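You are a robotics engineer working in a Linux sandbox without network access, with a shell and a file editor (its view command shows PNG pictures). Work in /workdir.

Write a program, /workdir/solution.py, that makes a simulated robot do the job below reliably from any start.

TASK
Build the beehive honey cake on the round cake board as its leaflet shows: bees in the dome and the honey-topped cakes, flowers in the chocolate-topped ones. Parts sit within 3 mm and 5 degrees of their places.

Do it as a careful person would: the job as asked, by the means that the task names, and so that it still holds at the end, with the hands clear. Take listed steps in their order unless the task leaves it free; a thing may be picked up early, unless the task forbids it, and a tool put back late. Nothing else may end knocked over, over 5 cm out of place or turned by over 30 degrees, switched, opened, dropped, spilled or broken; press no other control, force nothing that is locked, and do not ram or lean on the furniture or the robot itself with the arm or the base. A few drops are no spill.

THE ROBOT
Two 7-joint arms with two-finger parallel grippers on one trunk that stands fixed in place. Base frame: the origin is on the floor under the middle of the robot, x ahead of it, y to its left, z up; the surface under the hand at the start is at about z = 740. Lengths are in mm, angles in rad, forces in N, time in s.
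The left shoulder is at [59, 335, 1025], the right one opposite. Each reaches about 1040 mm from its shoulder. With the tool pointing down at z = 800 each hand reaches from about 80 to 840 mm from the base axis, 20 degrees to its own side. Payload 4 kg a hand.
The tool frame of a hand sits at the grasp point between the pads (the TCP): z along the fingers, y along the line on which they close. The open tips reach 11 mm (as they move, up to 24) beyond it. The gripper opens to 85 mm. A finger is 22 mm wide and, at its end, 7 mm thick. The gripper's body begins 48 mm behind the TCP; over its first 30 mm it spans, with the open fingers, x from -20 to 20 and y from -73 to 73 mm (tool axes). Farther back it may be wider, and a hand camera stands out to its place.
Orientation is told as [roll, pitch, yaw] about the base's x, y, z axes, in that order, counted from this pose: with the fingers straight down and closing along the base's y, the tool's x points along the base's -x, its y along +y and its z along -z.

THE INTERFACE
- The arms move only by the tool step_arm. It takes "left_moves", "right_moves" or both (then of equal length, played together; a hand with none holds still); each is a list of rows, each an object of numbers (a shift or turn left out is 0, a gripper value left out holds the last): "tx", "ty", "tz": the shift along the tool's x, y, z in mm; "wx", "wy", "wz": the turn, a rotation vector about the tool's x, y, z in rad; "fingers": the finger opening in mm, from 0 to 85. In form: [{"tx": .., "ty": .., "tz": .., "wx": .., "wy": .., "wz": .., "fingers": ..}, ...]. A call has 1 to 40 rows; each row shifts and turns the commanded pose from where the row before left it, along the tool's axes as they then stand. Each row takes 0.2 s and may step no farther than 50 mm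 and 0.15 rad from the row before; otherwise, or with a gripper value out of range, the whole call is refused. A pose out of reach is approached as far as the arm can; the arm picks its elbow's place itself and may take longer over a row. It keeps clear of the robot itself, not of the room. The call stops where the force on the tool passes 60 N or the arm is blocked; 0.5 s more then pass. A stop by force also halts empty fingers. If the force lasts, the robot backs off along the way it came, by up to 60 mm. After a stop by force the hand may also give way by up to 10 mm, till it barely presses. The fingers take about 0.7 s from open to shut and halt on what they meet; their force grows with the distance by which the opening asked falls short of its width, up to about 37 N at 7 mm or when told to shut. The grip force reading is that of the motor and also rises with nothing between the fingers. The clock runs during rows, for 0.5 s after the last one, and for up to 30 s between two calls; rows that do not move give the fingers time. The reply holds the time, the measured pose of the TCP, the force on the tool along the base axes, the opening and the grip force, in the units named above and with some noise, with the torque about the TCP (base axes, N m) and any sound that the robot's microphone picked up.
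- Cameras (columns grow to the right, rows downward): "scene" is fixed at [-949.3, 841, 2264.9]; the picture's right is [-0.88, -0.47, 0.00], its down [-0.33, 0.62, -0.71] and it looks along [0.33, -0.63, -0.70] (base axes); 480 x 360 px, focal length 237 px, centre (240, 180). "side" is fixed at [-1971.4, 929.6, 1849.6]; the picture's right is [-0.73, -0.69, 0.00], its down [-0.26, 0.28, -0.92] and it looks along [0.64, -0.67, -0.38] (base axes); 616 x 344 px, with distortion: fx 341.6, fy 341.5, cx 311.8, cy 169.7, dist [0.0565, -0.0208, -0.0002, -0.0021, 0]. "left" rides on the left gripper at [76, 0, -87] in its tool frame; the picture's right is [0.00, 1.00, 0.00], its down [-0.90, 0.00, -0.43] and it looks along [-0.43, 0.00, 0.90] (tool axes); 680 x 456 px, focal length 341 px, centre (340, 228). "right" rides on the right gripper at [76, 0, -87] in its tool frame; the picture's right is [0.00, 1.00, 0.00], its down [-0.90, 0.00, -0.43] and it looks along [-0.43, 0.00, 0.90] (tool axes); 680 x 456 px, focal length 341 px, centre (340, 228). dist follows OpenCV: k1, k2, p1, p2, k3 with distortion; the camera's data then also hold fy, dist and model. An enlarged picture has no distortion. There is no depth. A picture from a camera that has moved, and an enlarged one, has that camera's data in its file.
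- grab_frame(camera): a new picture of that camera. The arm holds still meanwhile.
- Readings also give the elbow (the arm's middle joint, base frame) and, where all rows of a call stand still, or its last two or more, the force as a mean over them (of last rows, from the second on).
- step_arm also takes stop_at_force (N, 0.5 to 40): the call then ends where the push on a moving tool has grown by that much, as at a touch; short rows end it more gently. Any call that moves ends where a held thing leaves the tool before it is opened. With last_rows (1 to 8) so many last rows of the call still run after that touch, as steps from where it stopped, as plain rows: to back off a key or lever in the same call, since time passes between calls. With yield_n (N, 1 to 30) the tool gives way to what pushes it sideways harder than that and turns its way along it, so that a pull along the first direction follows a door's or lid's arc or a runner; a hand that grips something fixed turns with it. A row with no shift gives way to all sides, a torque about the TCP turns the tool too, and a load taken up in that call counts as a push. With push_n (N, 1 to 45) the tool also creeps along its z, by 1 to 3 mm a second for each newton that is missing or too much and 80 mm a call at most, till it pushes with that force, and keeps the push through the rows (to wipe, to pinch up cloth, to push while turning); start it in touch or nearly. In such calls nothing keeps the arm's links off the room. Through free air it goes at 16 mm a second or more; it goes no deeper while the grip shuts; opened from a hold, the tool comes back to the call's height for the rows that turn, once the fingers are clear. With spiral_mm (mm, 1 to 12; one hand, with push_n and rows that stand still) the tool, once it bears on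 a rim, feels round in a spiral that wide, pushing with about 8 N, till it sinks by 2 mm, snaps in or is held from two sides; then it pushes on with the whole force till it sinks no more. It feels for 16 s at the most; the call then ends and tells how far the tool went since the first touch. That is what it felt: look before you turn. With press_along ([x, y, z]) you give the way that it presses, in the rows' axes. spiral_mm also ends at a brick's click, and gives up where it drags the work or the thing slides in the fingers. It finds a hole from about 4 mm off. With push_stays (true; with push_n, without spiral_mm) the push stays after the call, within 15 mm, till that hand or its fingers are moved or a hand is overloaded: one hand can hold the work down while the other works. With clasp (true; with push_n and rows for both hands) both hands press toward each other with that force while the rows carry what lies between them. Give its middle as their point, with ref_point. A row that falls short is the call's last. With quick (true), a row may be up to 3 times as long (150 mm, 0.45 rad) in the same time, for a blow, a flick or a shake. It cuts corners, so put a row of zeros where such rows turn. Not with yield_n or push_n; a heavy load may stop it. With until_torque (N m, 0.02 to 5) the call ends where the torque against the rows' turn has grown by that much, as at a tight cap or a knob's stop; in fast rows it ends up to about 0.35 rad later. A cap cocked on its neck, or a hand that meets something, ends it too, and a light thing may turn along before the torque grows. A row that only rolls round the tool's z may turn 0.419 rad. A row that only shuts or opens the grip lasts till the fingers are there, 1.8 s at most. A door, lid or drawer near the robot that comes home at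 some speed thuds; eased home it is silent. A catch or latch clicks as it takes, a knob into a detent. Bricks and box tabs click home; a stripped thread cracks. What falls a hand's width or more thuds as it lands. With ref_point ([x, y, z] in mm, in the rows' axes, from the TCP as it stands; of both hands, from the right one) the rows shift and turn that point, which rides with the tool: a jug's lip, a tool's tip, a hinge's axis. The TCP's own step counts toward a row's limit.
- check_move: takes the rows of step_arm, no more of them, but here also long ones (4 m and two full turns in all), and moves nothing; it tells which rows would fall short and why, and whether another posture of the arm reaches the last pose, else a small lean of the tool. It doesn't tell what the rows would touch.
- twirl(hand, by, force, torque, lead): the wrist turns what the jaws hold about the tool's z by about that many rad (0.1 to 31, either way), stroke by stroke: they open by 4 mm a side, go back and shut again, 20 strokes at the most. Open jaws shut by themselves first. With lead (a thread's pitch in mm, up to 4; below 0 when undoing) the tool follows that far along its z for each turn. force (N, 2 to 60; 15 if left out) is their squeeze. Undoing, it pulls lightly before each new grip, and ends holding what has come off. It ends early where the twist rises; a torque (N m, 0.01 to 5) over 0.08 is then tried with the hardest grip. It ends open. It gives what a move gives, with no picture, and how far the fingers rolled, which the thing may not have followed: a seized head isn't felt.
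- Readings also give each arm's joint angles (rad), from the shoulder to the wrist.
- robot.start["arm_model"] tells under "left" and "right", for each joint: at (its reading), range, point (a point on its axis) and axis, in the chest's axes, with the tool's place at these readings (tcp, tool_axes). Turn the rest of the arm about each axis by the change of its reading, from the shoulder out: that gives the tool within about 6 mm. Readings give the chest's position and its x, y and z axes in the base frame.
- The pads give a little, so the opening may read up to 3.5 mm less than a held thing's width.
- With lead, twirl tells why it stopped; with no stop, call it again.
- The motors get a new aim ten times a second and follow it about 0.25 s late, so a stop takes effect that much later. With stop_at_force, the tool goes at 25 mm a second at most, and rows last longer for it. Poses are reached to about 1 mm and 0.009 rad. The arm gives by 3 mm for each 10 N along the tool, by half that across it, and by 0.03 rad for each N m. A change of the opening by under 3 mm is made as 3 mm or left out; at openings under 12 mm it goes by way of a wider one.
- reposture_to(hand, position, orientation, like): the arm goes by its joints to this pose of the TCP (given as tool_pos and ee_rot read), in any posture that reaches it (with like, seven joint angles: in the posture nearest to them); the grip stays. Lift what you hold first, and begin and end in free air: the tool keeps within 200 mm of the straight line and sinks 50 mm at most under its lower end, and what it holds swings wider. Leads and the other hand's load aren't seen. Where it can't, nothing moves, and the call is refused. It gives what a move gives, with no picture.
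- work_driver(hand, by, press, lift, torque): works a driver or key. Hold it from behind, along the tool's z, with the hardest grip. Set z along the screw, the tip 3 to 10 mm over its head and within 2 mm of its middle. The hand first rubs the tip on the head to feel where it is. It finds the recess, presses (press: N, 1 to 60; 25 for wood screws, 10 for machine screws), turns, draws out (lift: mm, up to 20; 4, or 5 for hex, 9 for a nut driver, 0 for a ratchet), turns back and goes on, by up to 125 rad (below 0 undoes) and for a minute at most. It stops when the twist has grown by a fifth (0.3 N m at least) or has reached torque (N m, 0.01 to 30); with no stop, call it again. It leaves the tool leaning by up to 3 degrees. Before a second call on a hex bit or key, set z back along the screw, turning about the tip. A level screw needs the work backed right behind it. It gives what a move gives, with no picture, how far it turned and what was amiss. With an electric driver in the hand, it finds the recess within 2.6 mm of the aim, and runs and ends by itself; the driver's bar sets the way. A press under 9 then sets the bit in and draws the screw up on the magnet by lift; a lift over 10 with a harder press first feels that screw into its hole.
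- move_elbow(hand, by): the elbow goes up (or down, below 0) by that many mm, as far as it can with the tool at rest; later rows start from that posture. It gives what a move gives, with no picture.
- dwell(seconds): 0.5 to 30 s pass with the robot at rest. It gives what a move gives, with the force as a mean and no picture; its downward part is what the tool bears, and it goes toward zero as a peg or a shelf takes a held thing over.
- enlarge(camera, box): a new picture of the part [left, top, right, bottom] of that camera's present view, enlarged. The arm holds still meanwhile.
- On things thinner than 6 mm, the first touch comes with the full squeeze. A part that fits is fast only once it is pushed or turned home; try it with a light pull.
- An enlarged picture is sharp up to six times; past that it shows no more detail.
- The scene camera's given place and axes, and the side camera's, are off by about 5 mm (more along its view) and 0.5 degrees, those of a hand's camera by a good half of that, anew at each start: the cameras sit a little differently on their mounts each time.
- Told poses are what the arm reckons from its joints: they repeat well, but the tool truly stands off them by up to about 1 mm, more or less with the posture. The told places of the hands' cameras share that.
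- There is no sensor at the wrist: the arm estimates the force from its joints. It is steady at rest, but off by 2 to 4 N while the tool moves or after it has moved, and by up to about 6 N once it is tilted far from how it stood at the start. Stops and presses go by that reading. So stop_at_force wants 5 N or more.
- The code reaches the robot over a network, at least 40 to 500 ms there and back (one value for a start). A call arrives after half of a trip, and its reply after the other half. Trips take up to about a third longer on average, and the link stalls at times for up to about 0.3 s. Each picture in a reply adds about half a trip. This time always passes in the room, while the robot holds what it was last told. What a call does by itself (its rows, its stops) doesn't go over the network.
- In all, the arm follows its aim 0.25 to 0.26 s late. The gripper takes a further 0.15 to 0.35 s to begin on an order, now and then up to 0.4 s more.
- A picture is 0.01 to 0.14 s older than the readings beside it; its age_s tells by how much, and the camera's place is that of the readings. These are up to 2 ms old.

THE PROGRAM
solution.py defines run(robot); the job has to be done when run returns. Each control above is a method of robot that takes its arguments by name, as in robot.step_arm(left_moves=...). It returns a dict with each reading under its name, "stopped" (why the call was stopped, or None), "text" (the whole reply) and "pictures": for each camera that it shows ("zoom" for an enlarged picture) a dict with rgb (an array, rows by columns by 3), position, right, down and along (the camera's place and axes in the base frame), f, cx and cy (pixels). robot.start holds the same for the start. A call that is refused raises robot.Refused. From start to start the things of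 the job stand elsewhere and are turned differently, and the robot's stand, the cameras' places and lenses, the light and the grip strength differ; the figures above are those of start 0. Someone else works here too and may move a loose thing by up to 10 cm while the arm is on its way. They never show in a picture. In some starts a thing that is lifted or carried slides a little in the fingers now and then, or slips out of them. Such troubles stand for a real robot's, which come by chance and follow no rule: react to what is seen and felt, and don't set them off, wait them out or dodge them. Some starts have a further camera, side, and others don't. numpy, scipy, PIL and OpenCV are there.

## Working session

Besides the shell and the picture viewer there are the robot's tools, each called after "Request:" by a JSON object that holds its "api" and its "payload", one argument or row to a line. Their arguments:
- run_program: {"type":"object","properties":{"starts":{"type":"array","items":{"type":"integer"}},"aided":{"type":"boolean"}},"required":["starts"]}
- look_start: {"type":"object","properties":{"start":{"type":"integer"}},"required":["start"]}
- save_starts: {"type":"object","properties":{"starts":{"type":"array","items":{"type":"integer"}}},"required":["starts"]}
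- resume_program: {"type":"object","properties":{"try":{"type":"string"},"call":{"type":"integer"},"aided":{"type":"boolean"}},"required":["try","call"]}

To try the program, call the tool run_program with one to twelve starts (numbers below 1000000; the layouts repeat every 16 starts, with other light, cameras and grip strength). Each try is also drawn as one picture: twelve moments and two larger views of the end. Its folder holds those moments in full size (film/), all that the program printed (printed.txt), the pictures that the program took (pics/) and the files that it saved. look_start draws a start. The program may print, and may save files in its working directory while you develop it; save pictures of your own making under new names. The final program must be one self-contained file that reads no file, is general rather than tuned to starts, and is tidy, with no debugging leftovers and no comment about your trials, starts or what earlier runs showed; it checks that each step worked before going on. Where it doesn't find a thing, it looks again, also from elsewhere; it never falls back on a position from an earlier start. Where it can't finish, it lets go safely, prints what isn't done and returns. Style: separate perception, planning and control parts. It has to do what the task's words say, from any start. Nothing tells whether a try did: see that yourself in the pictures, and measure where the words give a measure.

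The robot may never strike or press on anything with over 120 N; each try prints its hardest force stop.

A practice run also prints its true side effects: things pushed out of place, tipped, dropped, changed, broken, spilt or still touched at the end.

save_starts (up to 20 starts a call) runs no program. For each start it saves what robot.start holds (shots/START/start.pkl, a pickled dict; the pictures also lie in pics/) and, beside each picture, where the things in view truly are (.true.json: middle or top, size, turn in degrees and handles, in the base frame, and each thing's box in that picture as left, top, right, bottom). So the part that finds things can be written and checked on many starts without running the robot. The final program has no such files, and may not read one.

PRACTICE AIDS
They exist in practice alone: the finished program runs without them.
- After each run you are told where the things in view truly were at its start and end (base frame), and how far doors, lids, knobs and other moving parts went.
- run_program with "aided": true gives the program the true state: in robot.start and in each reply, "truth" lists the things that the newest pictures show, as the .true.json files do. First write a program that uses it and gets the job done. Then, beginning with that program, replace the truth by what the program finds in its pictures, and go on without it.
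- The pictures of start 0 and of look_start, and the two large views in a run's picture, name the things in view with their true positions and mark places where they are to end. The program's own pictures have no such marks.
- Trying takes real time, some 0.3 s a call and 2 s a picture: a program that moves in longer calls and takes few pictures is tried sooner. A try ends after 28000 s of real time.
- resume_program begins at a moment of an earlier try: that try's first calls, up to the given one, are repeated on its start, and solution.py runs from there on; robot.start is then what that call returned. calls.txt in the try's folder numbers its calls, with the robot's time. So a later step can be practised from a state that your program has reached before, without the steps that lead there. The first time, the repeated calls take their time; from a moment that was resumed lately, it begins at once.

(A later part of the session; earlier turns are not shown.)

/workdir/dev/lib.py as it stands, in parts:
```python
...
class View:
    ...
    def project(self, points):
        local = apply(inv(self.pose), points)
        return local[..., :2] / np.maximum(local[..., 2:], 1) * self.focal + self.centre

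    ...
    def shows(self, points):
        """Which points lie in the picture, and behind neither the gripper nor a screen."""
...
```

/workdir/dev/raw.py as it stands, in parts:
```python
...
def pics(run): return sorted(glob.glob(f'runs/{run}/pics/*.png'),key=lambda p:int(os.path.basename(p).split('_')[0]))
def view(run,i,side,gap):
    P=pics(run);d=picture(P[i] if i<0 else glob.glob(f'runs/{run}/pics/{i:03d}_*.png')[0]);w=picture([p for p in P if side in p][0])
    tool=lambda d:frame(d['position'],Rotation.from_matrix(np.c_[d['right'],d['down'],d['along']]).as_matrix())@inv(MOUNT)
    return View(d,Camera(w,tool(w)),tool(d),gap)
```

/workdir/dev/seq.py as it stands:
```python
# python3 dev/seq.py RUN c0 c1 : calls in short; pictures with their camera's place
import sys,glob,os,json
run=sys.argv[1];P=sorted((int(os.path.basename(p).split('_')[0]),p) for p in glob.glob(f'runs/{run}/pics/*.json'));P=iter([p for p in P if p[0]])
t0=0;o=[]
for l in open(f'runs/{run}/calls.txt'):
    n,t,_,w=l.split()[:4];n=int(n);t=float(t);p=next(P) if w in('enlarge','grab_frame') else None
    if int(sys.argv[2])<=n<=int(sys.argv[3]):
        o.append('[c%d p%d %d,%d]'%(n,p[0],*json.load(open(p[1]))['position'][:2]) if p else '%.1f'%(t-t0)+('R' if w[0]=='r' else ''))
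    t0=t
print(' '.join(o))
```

View /workdir/view/a.png

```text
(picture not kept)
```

```bash
cd /workdir && cat src/25_detect.py src/20_vision.py
```

```text
POSSIBLE, LIKELY, SURE, EXACT = 0.33, 0.48, 0.7, 0.85    # grades of a fit's quality
CELL = 12.0                  # grain of the map of what else stands on the table


def resting(kind):
    """The stiffness of a guess at a thing that rests on a known surface."""
    tilt = 0.06 if kind.tip else 0.003
    return slack((5, 5, 0.5), (tilt, tilt, 0.3 if kind.shows_yaw else 1e-3))


def unbound(kind, pose):
    """The stiffness of a guess at a thing that may lean on anything."""
    return slack((8, 8, 8), (0.3, 0.3, 0.3 if kind.shows_yaw else 1e-3), pose[:3, :3])


def settled(kind, pose, z):
    """A measured pose made to rest at that height, and level if a cake's, where it nearly does."""
    if not -3.5 < pose[2, 3] - z < 2 or not kind.tip and tilt_of(pose) > 2 * DEGREE:
        return pose
    return frame((*pose[:2, 3], z), pose[:3, :3] if kind.tip else spin(yaw_of(pose) * Z))


def at_hand(pose):
    """Whether a pose is over the part of the table that the arms reach."""
    return flat_distance(pose[:3, 3], (400, 0)) < 760


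def overlap(first, second):
    """Whether two things would take up the same room."""
    return any(one.kind.shape.distance(one.pose, other.hull.mean(0)) < 2
               for one, other in ((first, second), (second, first)))


def overhead(view, tone, z, grain):
    """One tone of the view laid out on a level grid: its origin, the tone and what is seen."""
    size = int(2.6 * (view.eye[2] - z) / grain)
    origin = np.array([*(view.eye[:2] - size * grain / 2), z])
    to_picture = view.lens @ view.pose[:3, :3].T @ np.c_[grain * X, grain * Y, origin - view.eye]
    blur = max(0.3, 0.6 * grain * view.focal / (view.eye[2] - z))
    laid, seen = (cv2.warpPerspective(image, to_picture, (size, size),
                                      flags=cv2.WARP_INVERSE_MAP | cv2.INTER_LINEAR)
                  for image in (cv2.GaussianBlur(view.tones[..., tone], (0, 0), blur), view.clear))
    return origin, laid / TONE_STEPS[tone], cv2.erode(seen, np.ones((5, 5), np.uint8))


def spot(view, kind, floor):
    """Where the view shows something like the kind's cue: (score, level pose on the floor)."""
    grain, cue = np.clip(kind.radius / 16, 2, 5), kind.cue
    origin, tone, seen = overhead(view, cue.tone, floor + cue.centre[2], grain)
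    slopes = np.dstack(np.gradient(np.float32(tone), axis=(1, 0)))
    slopes *= (seen / (np.hypot(slopes[..., 0], slopes[..., 1]) + 0.2))[..., None]
    points, tangents, falling, _ = cue.outline(1e4 * Z)
    normals = np.cross(tangents, Z)
    normals *= np.sign((normals * falling).sum(1, keepdims=True)) / len(points)
    half = int(norm(points[:, :2], axis=1).max() / grain) + 2
    yaws, scores = around(90)[:45] if kind is RACK else [0.0], []
    for yaw in yaws:
        stencil = np.zeros((2 * half + 1, 2 * half + 1, 2), np.float32)
        turn = spin(yaw * Z).T[:, :2]
        columns, rows = (points @ turn / grain + half).round().astype(int).T
        np.add.at(stencil, (rows, columns), -normals @ turn)
        scores.append(sum(cv2.filter2D(slopes[..., i], -1, stencil[..., i]) for i in (0, 1)))
    score, best = np.max(scores, axis=0), np.argmax(scores, axis=0)
    peaks = (score > 0.25) & (score == cv2.dilate(score, np.ones((half + 3,) * 2)))
    return [(score[row, column], level((*(origin[:2] + grain * np.array([column, row])), floor),
                                       yaws[best[row, column]]))
            for row, column in np.argwhere(peaks)]


def coloured_like(view, kind, place):
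    """Whether the inside of the kind's cue at this place has the colour of its kind."""
    if kind not in PARTS:
        return True
    radii = np.linspace(kind.bore + 2, 0.8 * kind.radius, 4)
    inside = apply(place, lathe(*((radius, kind.cue.centre[2]) for radius in radii), sides=16))
    red, green, blue = np.log(sample(view.rgb, view.project(inside)[None])[0] / view.grey).T
    if kind is FLOWER:
        return np.mean((red - green > 0.08) & (green - blue < 0.06)) > 0.2
    if kind is BEE:
        return np.mean((red - green < 0.25) & (green - blue > 0.2)) > 0.2
    if kind is CHOCOLATE:
        return np.mean((red - green > 0.08) & (red - blue < 0.75) & (red < 0.25)) > 0.5
    if kind in LAYERS:
        return np.mean((red - green < 0.2) & (abs(red - blue - 0.17) < 0.33) & (green > -0.2)) > 0.7
    return np.mean((red - green > 0.1) & (green - blue > 0.2) & (red > -0.1)) > 0.6


def fit_cue(view, views, kind, place, known):
    """Fits a kind's shape where one view shows its cue, then to the nearest views."""
    middle, poses = apply(place, kind.cue.centre), [place @ rest for rest in kind.rests]
    if kind.tip:
        poses = [frame(view.at_height(middle, pose[2, 3]), pose[:3, :3]) for pose in poses]
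    guess = Thing(kind, poses[0])
    fit = locate(view.screened(guess, known), kind.shape, poses, 4 + kind.radius / 12,
                 resting(kind), keep=3 if kind.tip else 1)
    if fit.quality < LIKELY - 0.1 or fit.seen < 0.5:
        return fit._replace(quality=0.0)
    views = (other.screened(guess, known) for other in
             sorted(views, key=lambda other: norm(other.eye - middle) / other.focal))
    views = list(itertools.islice(
        (other for other in views if other.trace(kind.shape, fit.pose)[4] > 0.5), 4))
    fit = refine(views or [view], kind.shape, fit.pose, resting(kind), radii=(3, 2, 1.5))
    z = min((pose[2, 3] for pose in poses), key=lambda z: abs(z - fit.pose[2, 3]))
    return fit._replace(pose=settled(kind, fit.pose, z))


def detect(views, kinds, known=(), floor=TABLE):
    """The things of these kinds that rest on the floor, besides the known ones, and no more of
    a kind than the kit has."""
    rated, sure = [], list(known)

    def fits_among(thing, things):
        return (sum(other.kind is thing.kind for other in things) < thing.kind.count
                and not any(overlap(thing, other) for other in things))

    for kind in kinds:
        cues = [(score, place, view) for view in views for score, place in spot(view, kind, floor)
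                if at_hand(place)]
        tried = []
        for _, place, view in sorted(cues, key=lambda cue: -cue[0]):
            if (len(tried) < 3 * kind.count + 4 and coloured_like(view, kind, place)
                    and sum(norm(place[:3, 3] - other) < 15 for other in tried) < 2
                    and fits_among(Thing(kind, place @ kind.rests[0]), sure)):
                tried.append(place[:3, 3])
                fit = fit_cue(view, views, kind, place, sure)
                rated.append((fit.quality, Thing(kind, fit.pose)))
                if fit.quality > SURE and fits_among(rated[-1][1], sure):
                    sure.append(rated[-1][1])
    found = []
    for quality, thing in sorted(rated, key=lambda entry: -entry[0] - entry[1].kind.radius / 400):
        if quality > LIKELY and fits_among(thing, [*known, *found]):
            found.append(thing)
    return found


def stereo_points(first, second, things):
    """Points on whatever two monochrome views, a short step to the picture's right apart, show
    besides the known things."""
    if apply(inv(first.pose), second.eye)[0] < 0:
        first, second = second, first
    right = unit(second.eye - first.eye)
    down = unit(np.cross(first.pose[:3, 2], right))
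    axes, span = np.c_[right, down, np.cross(right, down)], 128
    lens = first.lens + span * np.outer(X, Z)
    layers = []
    for view in (first, second):
        open_part = view.clear.copy()
        for thing in things:
            if (view.pixel_size(thing.hull) * view.focal > 20).all():
                view.blank(open_part, thing.hull)
        to_picture = view.lens @ view.pose[:3, :3].T @ axes @ inv(lens)
        open_part = cv2.erode(open_part, np.ones((13, 13), np.uint8), borderValue=0)
        layers.append([cv2.warpPerspective(image, to_picture, tuple(view.size + (span, 0)),
                                           flags=cv2.WARP_INVERSE_MAP | cv2.INTER_LINEAR)
                       for image in (view.tones, open_part)])
    (left_grey, left_open), (right_grey, right_open) = layers
    matcher = cv2.StereoSGBM_create(0, span, 7, P1=400, P2=2400, disp12MaxDiff=1,
                                    uniquenessRatio=15, speckleWindowSize=150, speckleRange=1)
    disparity = matcher.compute(left_grey, right_grey) / 16
    edgy = abs(cv2.Sobel(cv2.blur(left_grey, (3, 3)), cv2.CV_32F, 1, 0)) > 40
    rows, columns = np.nonzero(edgy & (left_open > 0) & (disparity > 8))
    shifts = disparity[rows, columns]
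    matches = (columns - shifts).round().astype(int)
    alike = abs(left_grey[rows, columns].astype(int) - right_grey[rows, matches]) < 25
    rays = np.c_[columns, rows, np.ones(len(rows))] @ (axes @ inv(lens)).T
    points = first.eye + rays * (first.focal * norm(second.eye - first.eye) / shifts)[:, None]
    points = points[alike & (right_open[rows, matches] > 0) & (points[:, 2] > TABLE + CELL / 2)]
    for thing in things:
        points = thing.disown(points)
    return points


def pillars(points):
    """The tops of upright pillars, one to a cell of the table, that cover those of the points
    that are well attested."""
    cells, members, counts = np.unique(np.floor((points - TABLE * Z) / CELL + 0.5), axis=0,
                                       return_inverse=True, return_counts=True)
    middles = np.stack([np.bincount(members.ravel(), values) / counts for values in points.T], -1)
    attested = np.nonzero(counts >= 6)[0][::-1]
    return middles[attested[np.unique(cells[attested, :2], axis=0, return_index=True)[1]]]


# ======================================================================================
# Perception
# ======================================================================================

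PICTURE_SIZE = np.array([680, 456])
TONE_STEPS = np.array([14.0, 22.0, 0.045, 0.09, 14.0])   # the least step that counts as an edge

Fit = namedtuple("Fit", "pose quality seen")
Matches = namedtuple("Matches", "points normals pixels weights seen")


def table_colour(rgb):
    """The colour of the grey table, which fills most of a wide picture."""
    colours = np.log(rgb[:rgb.shape[0] * 6 // 10:3, ::3].reshape(-1, 3) + 4.0)
    warmth = colours[:, 0] - colours[:, 2]
    grey = colours[abs(warmth - np.percentile(warmth, 20)) < 0.06]
    return np.exp(np.median(grey - grey[:, 1:2], axis=0) + np.median(grey[:, 1]))


def sample(image, pixels):
    pixels = np.float32(pixels)
    return cv2.remap(image, pixels[..., 0], pixels[..., 1], cv2.INTER_LINEAR,
                     borderMode=cv2.BORDER_REPLICATE)


class Camera:
    """A hand's camera: its pose on the tool, its lens and its colour cast."""

    def __init__(self, picture, tool):
        axes = Rotation.from_matrix(np.c_[picture["right"], picture["down"], picture["along"]])
        self.mount = inv(tool) @ frame(picture["position"], axes.as_matrix())
        self.focal, self.centre = picture["f"], np.array([picture["cx"], picture["cy"]])
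        grey = table_colour(picture["rgb"])
        self.cast = grey / grey[1]

    def box_around(self, tool, points, margin):
        """The part of the picture to enlarge so as to show these points and a margin (mm)."""
        local = apply(inv(tool @ self.mount), points)
        scale = self.focal / np.maximum(local[:, 2:], 1)
        low = np.clip(((local[:, :2] - margin) * scale + self.centre).min(0), 0, PICTURE_SIZE)
        high = np.clip(((local[:, :2] + margin) * scale + self.centre).max(0), 0, PICTURE_SIZE)
        half = PICTURE_SIZE / 2 * np.clip(((high - low) / PICTURE_SIZE).max(), 0.18, 1)
        middle = np.clip((low + high) / 2, half, PICTURE_SIZE - half)
        return [int(round(value)) for value in (*(middle - half), *(middle + half))]


class View:
    """A picture from a hand's camera, with its tones and the place it was taken from."""

    def __init__(self, picture, camera, tool, gap):
        self.camera, self.tool, self.gap, self.screens = camera, tool, gap, []
        self.focal, self.centre = picture["f"], np.array([picture["cx"], picture["cy"]]) - 0.5
        self.lens = np.array([[self.focal, 0, self.centre[0]], [0, self.focal, self.centre[1]], Z])
        rgb = np.ascontiguousarray(picture["rgb"])
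        if picture.get("dist") is not None:
            lens = self.lens.copy()
            lens[1, 1] = picture["fy"]
            rgb = cv2.undistort(rgb, lens, np.array(picture["dist"], float), None, self.lens)
        self.size = np.array(rgb.shape[1::-1])
        self.rgb = cv2.GaussianBlur(np.float32((rgb + 4.0) / camera.cast), (0, 0), 0.7)
        red, green, blue = cv2.split(self.rgb)
        redness, yellowness = np.log(red / green), np.log(green / blue)
        self.tones = cv2.merge([green, red - blue, np.clip(redness - yellowness, -0.25, 0.3),
                                np.clip(redness + yellowness, -0.1, 0.35)])
        self.clear = self._clear_of_gripper()
        plain = (abs(redness) + abs(yellowness) < 0.1) & (self.clear > 0)
        self.grey = np.median(green[plain][::7] if plain.any() else green)

    @property
    def pose(self):
        return self.tool @ self.camera.mount

    @property
    def eye(self):
        return self.pose[:3, 3]

    def _clear_of_gripper(self):
        mask = np.ones(self.size[::-1], np.uint8)
        for hull in finger_hulls(self.gap):
            self.blank(mask, apply(self.tool, hull))
        return cv2.erode(mask, np.ones((7, 7), np.uint8))

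    def blank(self, mask, points):
        cv2.fillConvexPoly(mask, cv2.convexHull(np.int32(self.project(points).round())), 0)

    def changed(self, **fields):
        view = copy.copy(self)
        vars(view).update(fields)
        return view

    def monochrome(self):
        """This view with its brightness alone, in 8 bits."""
        brightness = np.clip(110 * self.tones[..., [BRIGHT]] / self.grey, 0, 255)
        return self.changed(rgb=None, tones=np.uint8(brightness))

    def screened(self, subject, things):
        """This view, knowing that the other things may hide parts of the subject."""
        sight = unit(subject.position - self.eye)
        return self.changed(screens=[
            thing for thing in things if thing is not subject
            and norm(np.cross(thing.position - self.eye, sight))
            < thing.kind.shape.reach + subject.kind.shape.reach])

    def project(self, points):
        local = apply(inv(self.pose), points)
        return local[..., :2] / np.maximum(local[..., 2:], 1) * self.focal + self.centre

    def rays(self, pixels):
        flat = (np.asarray(pixels, float) - self.centre) / self.focal
        return unit(np.concatenate([flat, np.ones_like(flat[..., :1])], -1) @ self.pose[:3, :3].T)

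    def at_height(self, points, z):
        """The points moved along their lines of sight to a height."""
        rays = points - self.eye
        return self.eye + rays * (z - self.eye[2]) / rays[..., 2:]

    def pixel_size(self, points):
        return np.maximum((points - self.eye) @ self.pose[:3, 2], 1) / self.focal

    def shows(self, points):
        """Which points lie in the picture, and behind neither the gripper nor a screen."""
        pixels = self.project(points)
        inside = ((pixels > 3) & (pixels < self.size - 4)).all(-1)
        columns, rows = np.clip(pixels, 0, self.size - 1).astype(int).T
        between = abs(apply(inv(self.tool), points)[:, 1]) < self.gap / 2 - 1
        near = norm(points - self.tool[:3, 3], axis=1) < 55
        shown = inside & ((self.clear[rows, columns] > 0) | between & near)
        for thing in self.screens:
            shown &= ~thing.hides(points, self.eye)
        return shown

    def trace(self, shape, pose):
        """A shape's outline here: points, pixels, normals along which the tone falls, tones,
        and the share of the outline that is in view."""
        points, tangents, falling, tones = shape.outline(pose, self.eye)
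        pixels, ahead, beside = self.project(
            np.stack([points, points + 0.1 * tangents, points + 0.1 * falling]))
        normals = unit(ahead - pixels) @ np.array([[0, -1], [1, 0]])
        normals *= np.where(((beside - pixels) * normals).sum(1) < 0, -1, 1)[:, None]
        seen = self.shows(points)
        return points[seen], pixels[seen], normals[seen], tones[seen], np.r_[seen, 0].mean()


def match_edges(view, shape, pose, radius):
    """For each point of the outline, the edge in the picture within the radius (mm)."""
    points, pixels, normals, tones, seen = view.trace(shape, pose)
    if len(points) < 8:
        return None
    reach = max(radius / view.pixel_size(points).mean(), 1.5)
    step = max(0.5, reach / 12)
    span = max(2, round(1.2 / step))
    offsets = np.arange(-round(reach / step) - span, round(reach / step) + span + 1) * step
    lines = pixels[:, None] + offsets[:, None] * normals[:, None]
    sideways = (normals @ np.array([[0, -1], [1, 0]]))[:, None]
    toned, coloured = (sum(sample(image, lines + k * sideways) for k in (-1.3, 0, 1.3)) / 3
                       for image in (view.tones, view.rgb))
    falls = np.dstack([toned[:, :-2 * span] - toned[:, 2 * span:],
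                       norm(coloured[:, :-2 * span] - coloured[:, 2 * span:], axis=2) / 1.5])
    rows = np.arange(len(points))
    strength = falls[rows, :, tones] / TONE_STEPS[tones][:, None]
    before, middle, after = strength[:, :-2], strength[:, 1:-1], strength[:, 2:]
    offsets = offsets[span + 1:-span - 1]
    peaks = np.where((middle >= before) & (middle > after), np.maximum(middle, 0), 0)
    best = np.argmax(np.sqrt(peaks) * np.exp(-0.7 * (offsets / reach) ** 2), axis=1)
    before, middle, after = before[rows, best], middle[rows, best], after[rows, best]
    nudge = np.clip((after - before) / np.maximum(4 * middle - 2 * (before + after), 1e-6), -1, 1)
    found = pixels + (offsets[best] + nudge * step)[:, None] * normals
    return Matches(points, normals, found, np.clip(2 * peaks[rows, best] - 0.5, 0, 1), seen)


def misfit(view, points, matches):
    """How far (mm) each point lies from its matched edge."""
    apart = ((view.project(points) - matches.pixels) * matches.normals).sum(1)
    return apart * view.pixel_size(points)


def slack(shifts, turns, axes=np.eye(3), lever=np.zeros(3)):
    """The stiffness of a guess that may be off by so much along and about the axes, at the point
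    that the lever leads to from its origin."""
    motion = np.kron(np.eye(2), axes.T)
    motion[:3, 3:] = axes.T @ np.cross(np.eye(3), lever).T
    return motion.T / np.square([*shifts, *turns]) @ motion


def refine(views, shape, pose, stiffness, radii=(2.5, 1.5, 1.0, 0.7, 0.7)):
    """Fits a pose to the edges in the views, tied to the guess with that stiffness."""
    guess, quality, seen = pose, 0.0, 0.0
    for radius in radii:
        found = [(view, match_edges(view, shape, pose, radius)) for view in views]
        found = [(view, matches, apply(inv(pose), matches.points))
                 for view, matches in found if matches]
        if not found:
            return Fit(pose, 0.0, 0.0)
        for _ in range(3):
            drift = np.r_[pose[:3, 3] - guess[:3, 3], spin_vector(pose @ inv(guess))]
            system, load, shares = stiffness, stiffness @ drift, []
            for view, matches, local in found:
                points = apply(pose, local)
                errors, grain = misfit(view, points, matches), view.pixel_size(points)
                slant = ((view.project(points) - view.centre) * matches.normals).sum(1)
                pull = np.c_[matches.normals, -slant / view.focal] @ view.pose[:3, :3].T
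                rates, noise = np.c_[pull, np.cross(points - pose[:3, 3], pull)], 0.12 + 0.3 * grain
                trust = matches.weights / (1 + (errors / np.maximum(noise, radius / 4)) ** 2)
                weighted = rates.T * trust * 40 / len(points) / noise ** 2
                system, load = system + weighted @ rates, load + weighted @ errors
                shares.append(np.mean(matches.weights * (abs(errors) < 0.3 + 0.7 * grain)))
            change = -np.linalg.solve(system, load)
            pose = frame(pose[:3, 3] + change[:3], spin(change[3:]) @ pose[:3, :3])
        quality, seen = np.mean(shares), max(matches.seen for _, matches, _ in found)
    return Fit(pose, quality, seen)


def sweep(view, shape, poses, radius):
    """Slides each pose's outline over the picture, up to the radius (mm) each way.
    Gives (score, pose, pixel shift) for each, the best first."""
    grain = float(view.pixel_size(poses[0][:3, 3]))
    shrink = min(1.0, grain / max(0.6, radius / 14))
    small = cv2.resize(view.tones / np.float32(TONE_STEPS[:ANY]), None, fx=shrink, fy=shrink,
                       interpolation=cv2.INTER_AREA)
    small = cv2.GaussianBlur(small, (0, 0), 0.8)
    slopes = np.stack(np.gradient(small, axis=(1, 0)), -1)
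    slopes /= norm(slopes, axis=-1, keepdims=True) + 0.25
    steps = np.arange(-int(radius / grain * shrink), int(radius / grain * shrink) + 1)
    shifts = np.array(list(itertools.product(steps, steps)))
    results = []
    for pose in poses:
        _, pixels, normals, tones, seen = view.trace(shape, pose)
        if len(pixels) < 8:
            continue
        cells = np.int32((pixels + 0.5) * shrink) + shifts[:, None]
        cells = np.clip(cells, 0, np.array(small.shape[1::-1]) - 1)
        first, second = (-(slopes[cells[..., 1], cells[..., 0], np.where(tones == ANY, tone, tones)]
                           * normals).sum(-1) for tone in (BRIGHT, ORANGE))
        agreement = np.where(tones == ANY, np.maximum(abs(first), abs(second)), first)
        scores = agreement.mean(1) * min(1, 0.6 + seen)
        results.append((scores.max(), pose, shifts[scores.argmax()] / shrink))
    return sorted(results, key=lambda result: -result[0])


def locate(view, shape, poses, radius, stiffness, keep=2, plane=Z):
    """The best fit of a shape near one of the poses, which may be off by the radius within
    the plane that has the given normal."""
    fits = [Fit(poses[0], 0.0, 0.0)]
    for _, pose, shift in sweep(view, shape, poses, radius)[:keep]:
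        ray = view.rays(view.project(pose[:3, 3]) + shift)
        origin = view.eye + ray * ((pose[:3, 3] - view.eye) @ plane) / (ray @ plane)
        fits.append(refine([view], shape, frame(origin, pose[:3, :3]), stiffness))
    return max(fits, key=lambda fit: fit.quality)


def fit_pads(views):
    """Where views of a hand's own pads show them, in the tool frame: the error of its camera's
    pose on the tool."""
    views = [view.changed(tool=np.eye(4), clear=np.ones_like(view.clear)) for view in views]
    pads, steps = pad_shape(views[0].gap), np.arange(-9, 10, 3)
    rough = sorted((refine(views, pads, frame(shift), slack((5,) * 3, (0.003,) * 3), (2, 1.2))
                    for shift in corners(steps, steps, steps)), key=lambda fit: -fit.quality)
    return max((refine(views, pads, guess.pose, slack((5,) * 3, (0.03,) * 3), (1.2, 0.8, 0.5, 0.4))
                for guess in rough[:6]), key=lambda fit: fit.quality)
```

```bash
cd /workdir && export OMP_NUM_THREADS=1; grep -n "tumbles" src/*.py | cut -c1-150; python3 dev/seq.py 073_start629 214 250; cat > dev/t2.py <<'E'
from dev.raw import *
run='073_start629';ims=[]
for p in pics(run):
    i=int(os.path.basename(p).split('_')[0])
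    if i<200 or i>420 or 'zoom' in p: continue
    v=view(run,i,p.split('_')[-1][:-4],0);c=v.project(np.array([417,157,756.]))
    if v.shows(np.array([[417,157,756.]]))[0] and 60<c[0]<620 and 60<c[1]<396:
        x,y=c.astype(int);im=cv2.resize(cv2.imread(p)[y-60:y+60,x-60:x+60],None,fx=2,fy=2);cv2.putText(im,str(i),(3,16),0,.5,(0,255,0),2);ims.append(im)
cv2.imwrite('view/a.png',np.hstack(ims[::2][:5]));print(len(ims))
E
python3 -m dev.t2
```

```text
src/10_kit.py:154:    def tumbles(self):
src/27_track.py:65:    return (kind.tumbles and unit(view.eye - face[0]) @ pose[:3, 2] > 0.2 and view.shows(face).all()
src/27_track.py:72:    tilts = [*np.arange(0, most, spacing), *((TAU / 4, TAU / 2) if kind.tumbles else ())]
src/27_track.py:74:    turns = [spin(way * Z) @ spin(tilt * Y) @ spin((yaw - way * (not kind.tumbles)) * Z)
src/27_track.py:138:        if other.kind is kind or kind.tumbles and other.kind is not BOARD:
src/27_track.py:165:    if kind.tip or kind.tumbles:
src/50_job.py:78:                 and (other.kind is thing.kind or other.kind.tumbles and thing.kind.tumbles)]
src/50_job.py:96:                fallen = kind.tumbles and tilt_of(pose) > 2 * DEGREE
[c214 p245 612,-418] 2.0 [c216 p248 645,-457] 1.2 [c218 p250 644,-418] 2.8 [c220 p252 645,-137] 1.2 [c222 p254 645,-97] 1.8 [c224 p256 729,-138] 1.2 [c226 p258 729,-98] 3.2 [c228 p260 730,-458] 1.2 [c230 p262 730,-418] 3.4 1.1 2.0 [c234 p267 486,411] 1.2 [c236 p269 486,451] 3.0 [c238 p271 486,111] 1.2 [c240 p273 486,151] 2.4 [c242 p275 612,111] 1.2 [c244 p277 612,150] 2.6 [c246 p279 612,411] 1.2 [c248 p281 612,451] 2.0 [c250 p283 645,411]
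23
```

View /workdir/view/a.png

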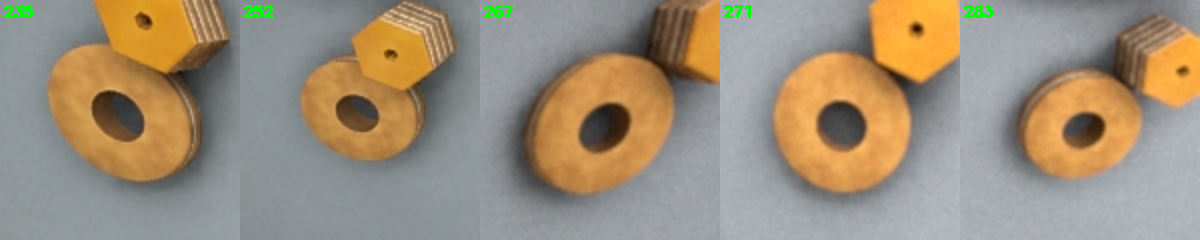

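```bash
cd /workdir && export OMP_NUM_THREADS=1 && python3 -m dev.sum 073 | tail -60; diff solution.py bak/solution_o.py && echo same; wc -l src/*
```

```text
same
   113 src/00_geometry.py
   342 src/10_kit.py
    62 src/15_hand.py
   261 src/20_vision.py
   182 src/25_detect.py
   212 src/27_track.py
    68 src/30_arm_model.py
   163 src/32_world.py
   316 src/34_steps.py
   166 src/40_control.py
   198 src/44_hands.py
   328 src/50_job.py
  2411 total
```

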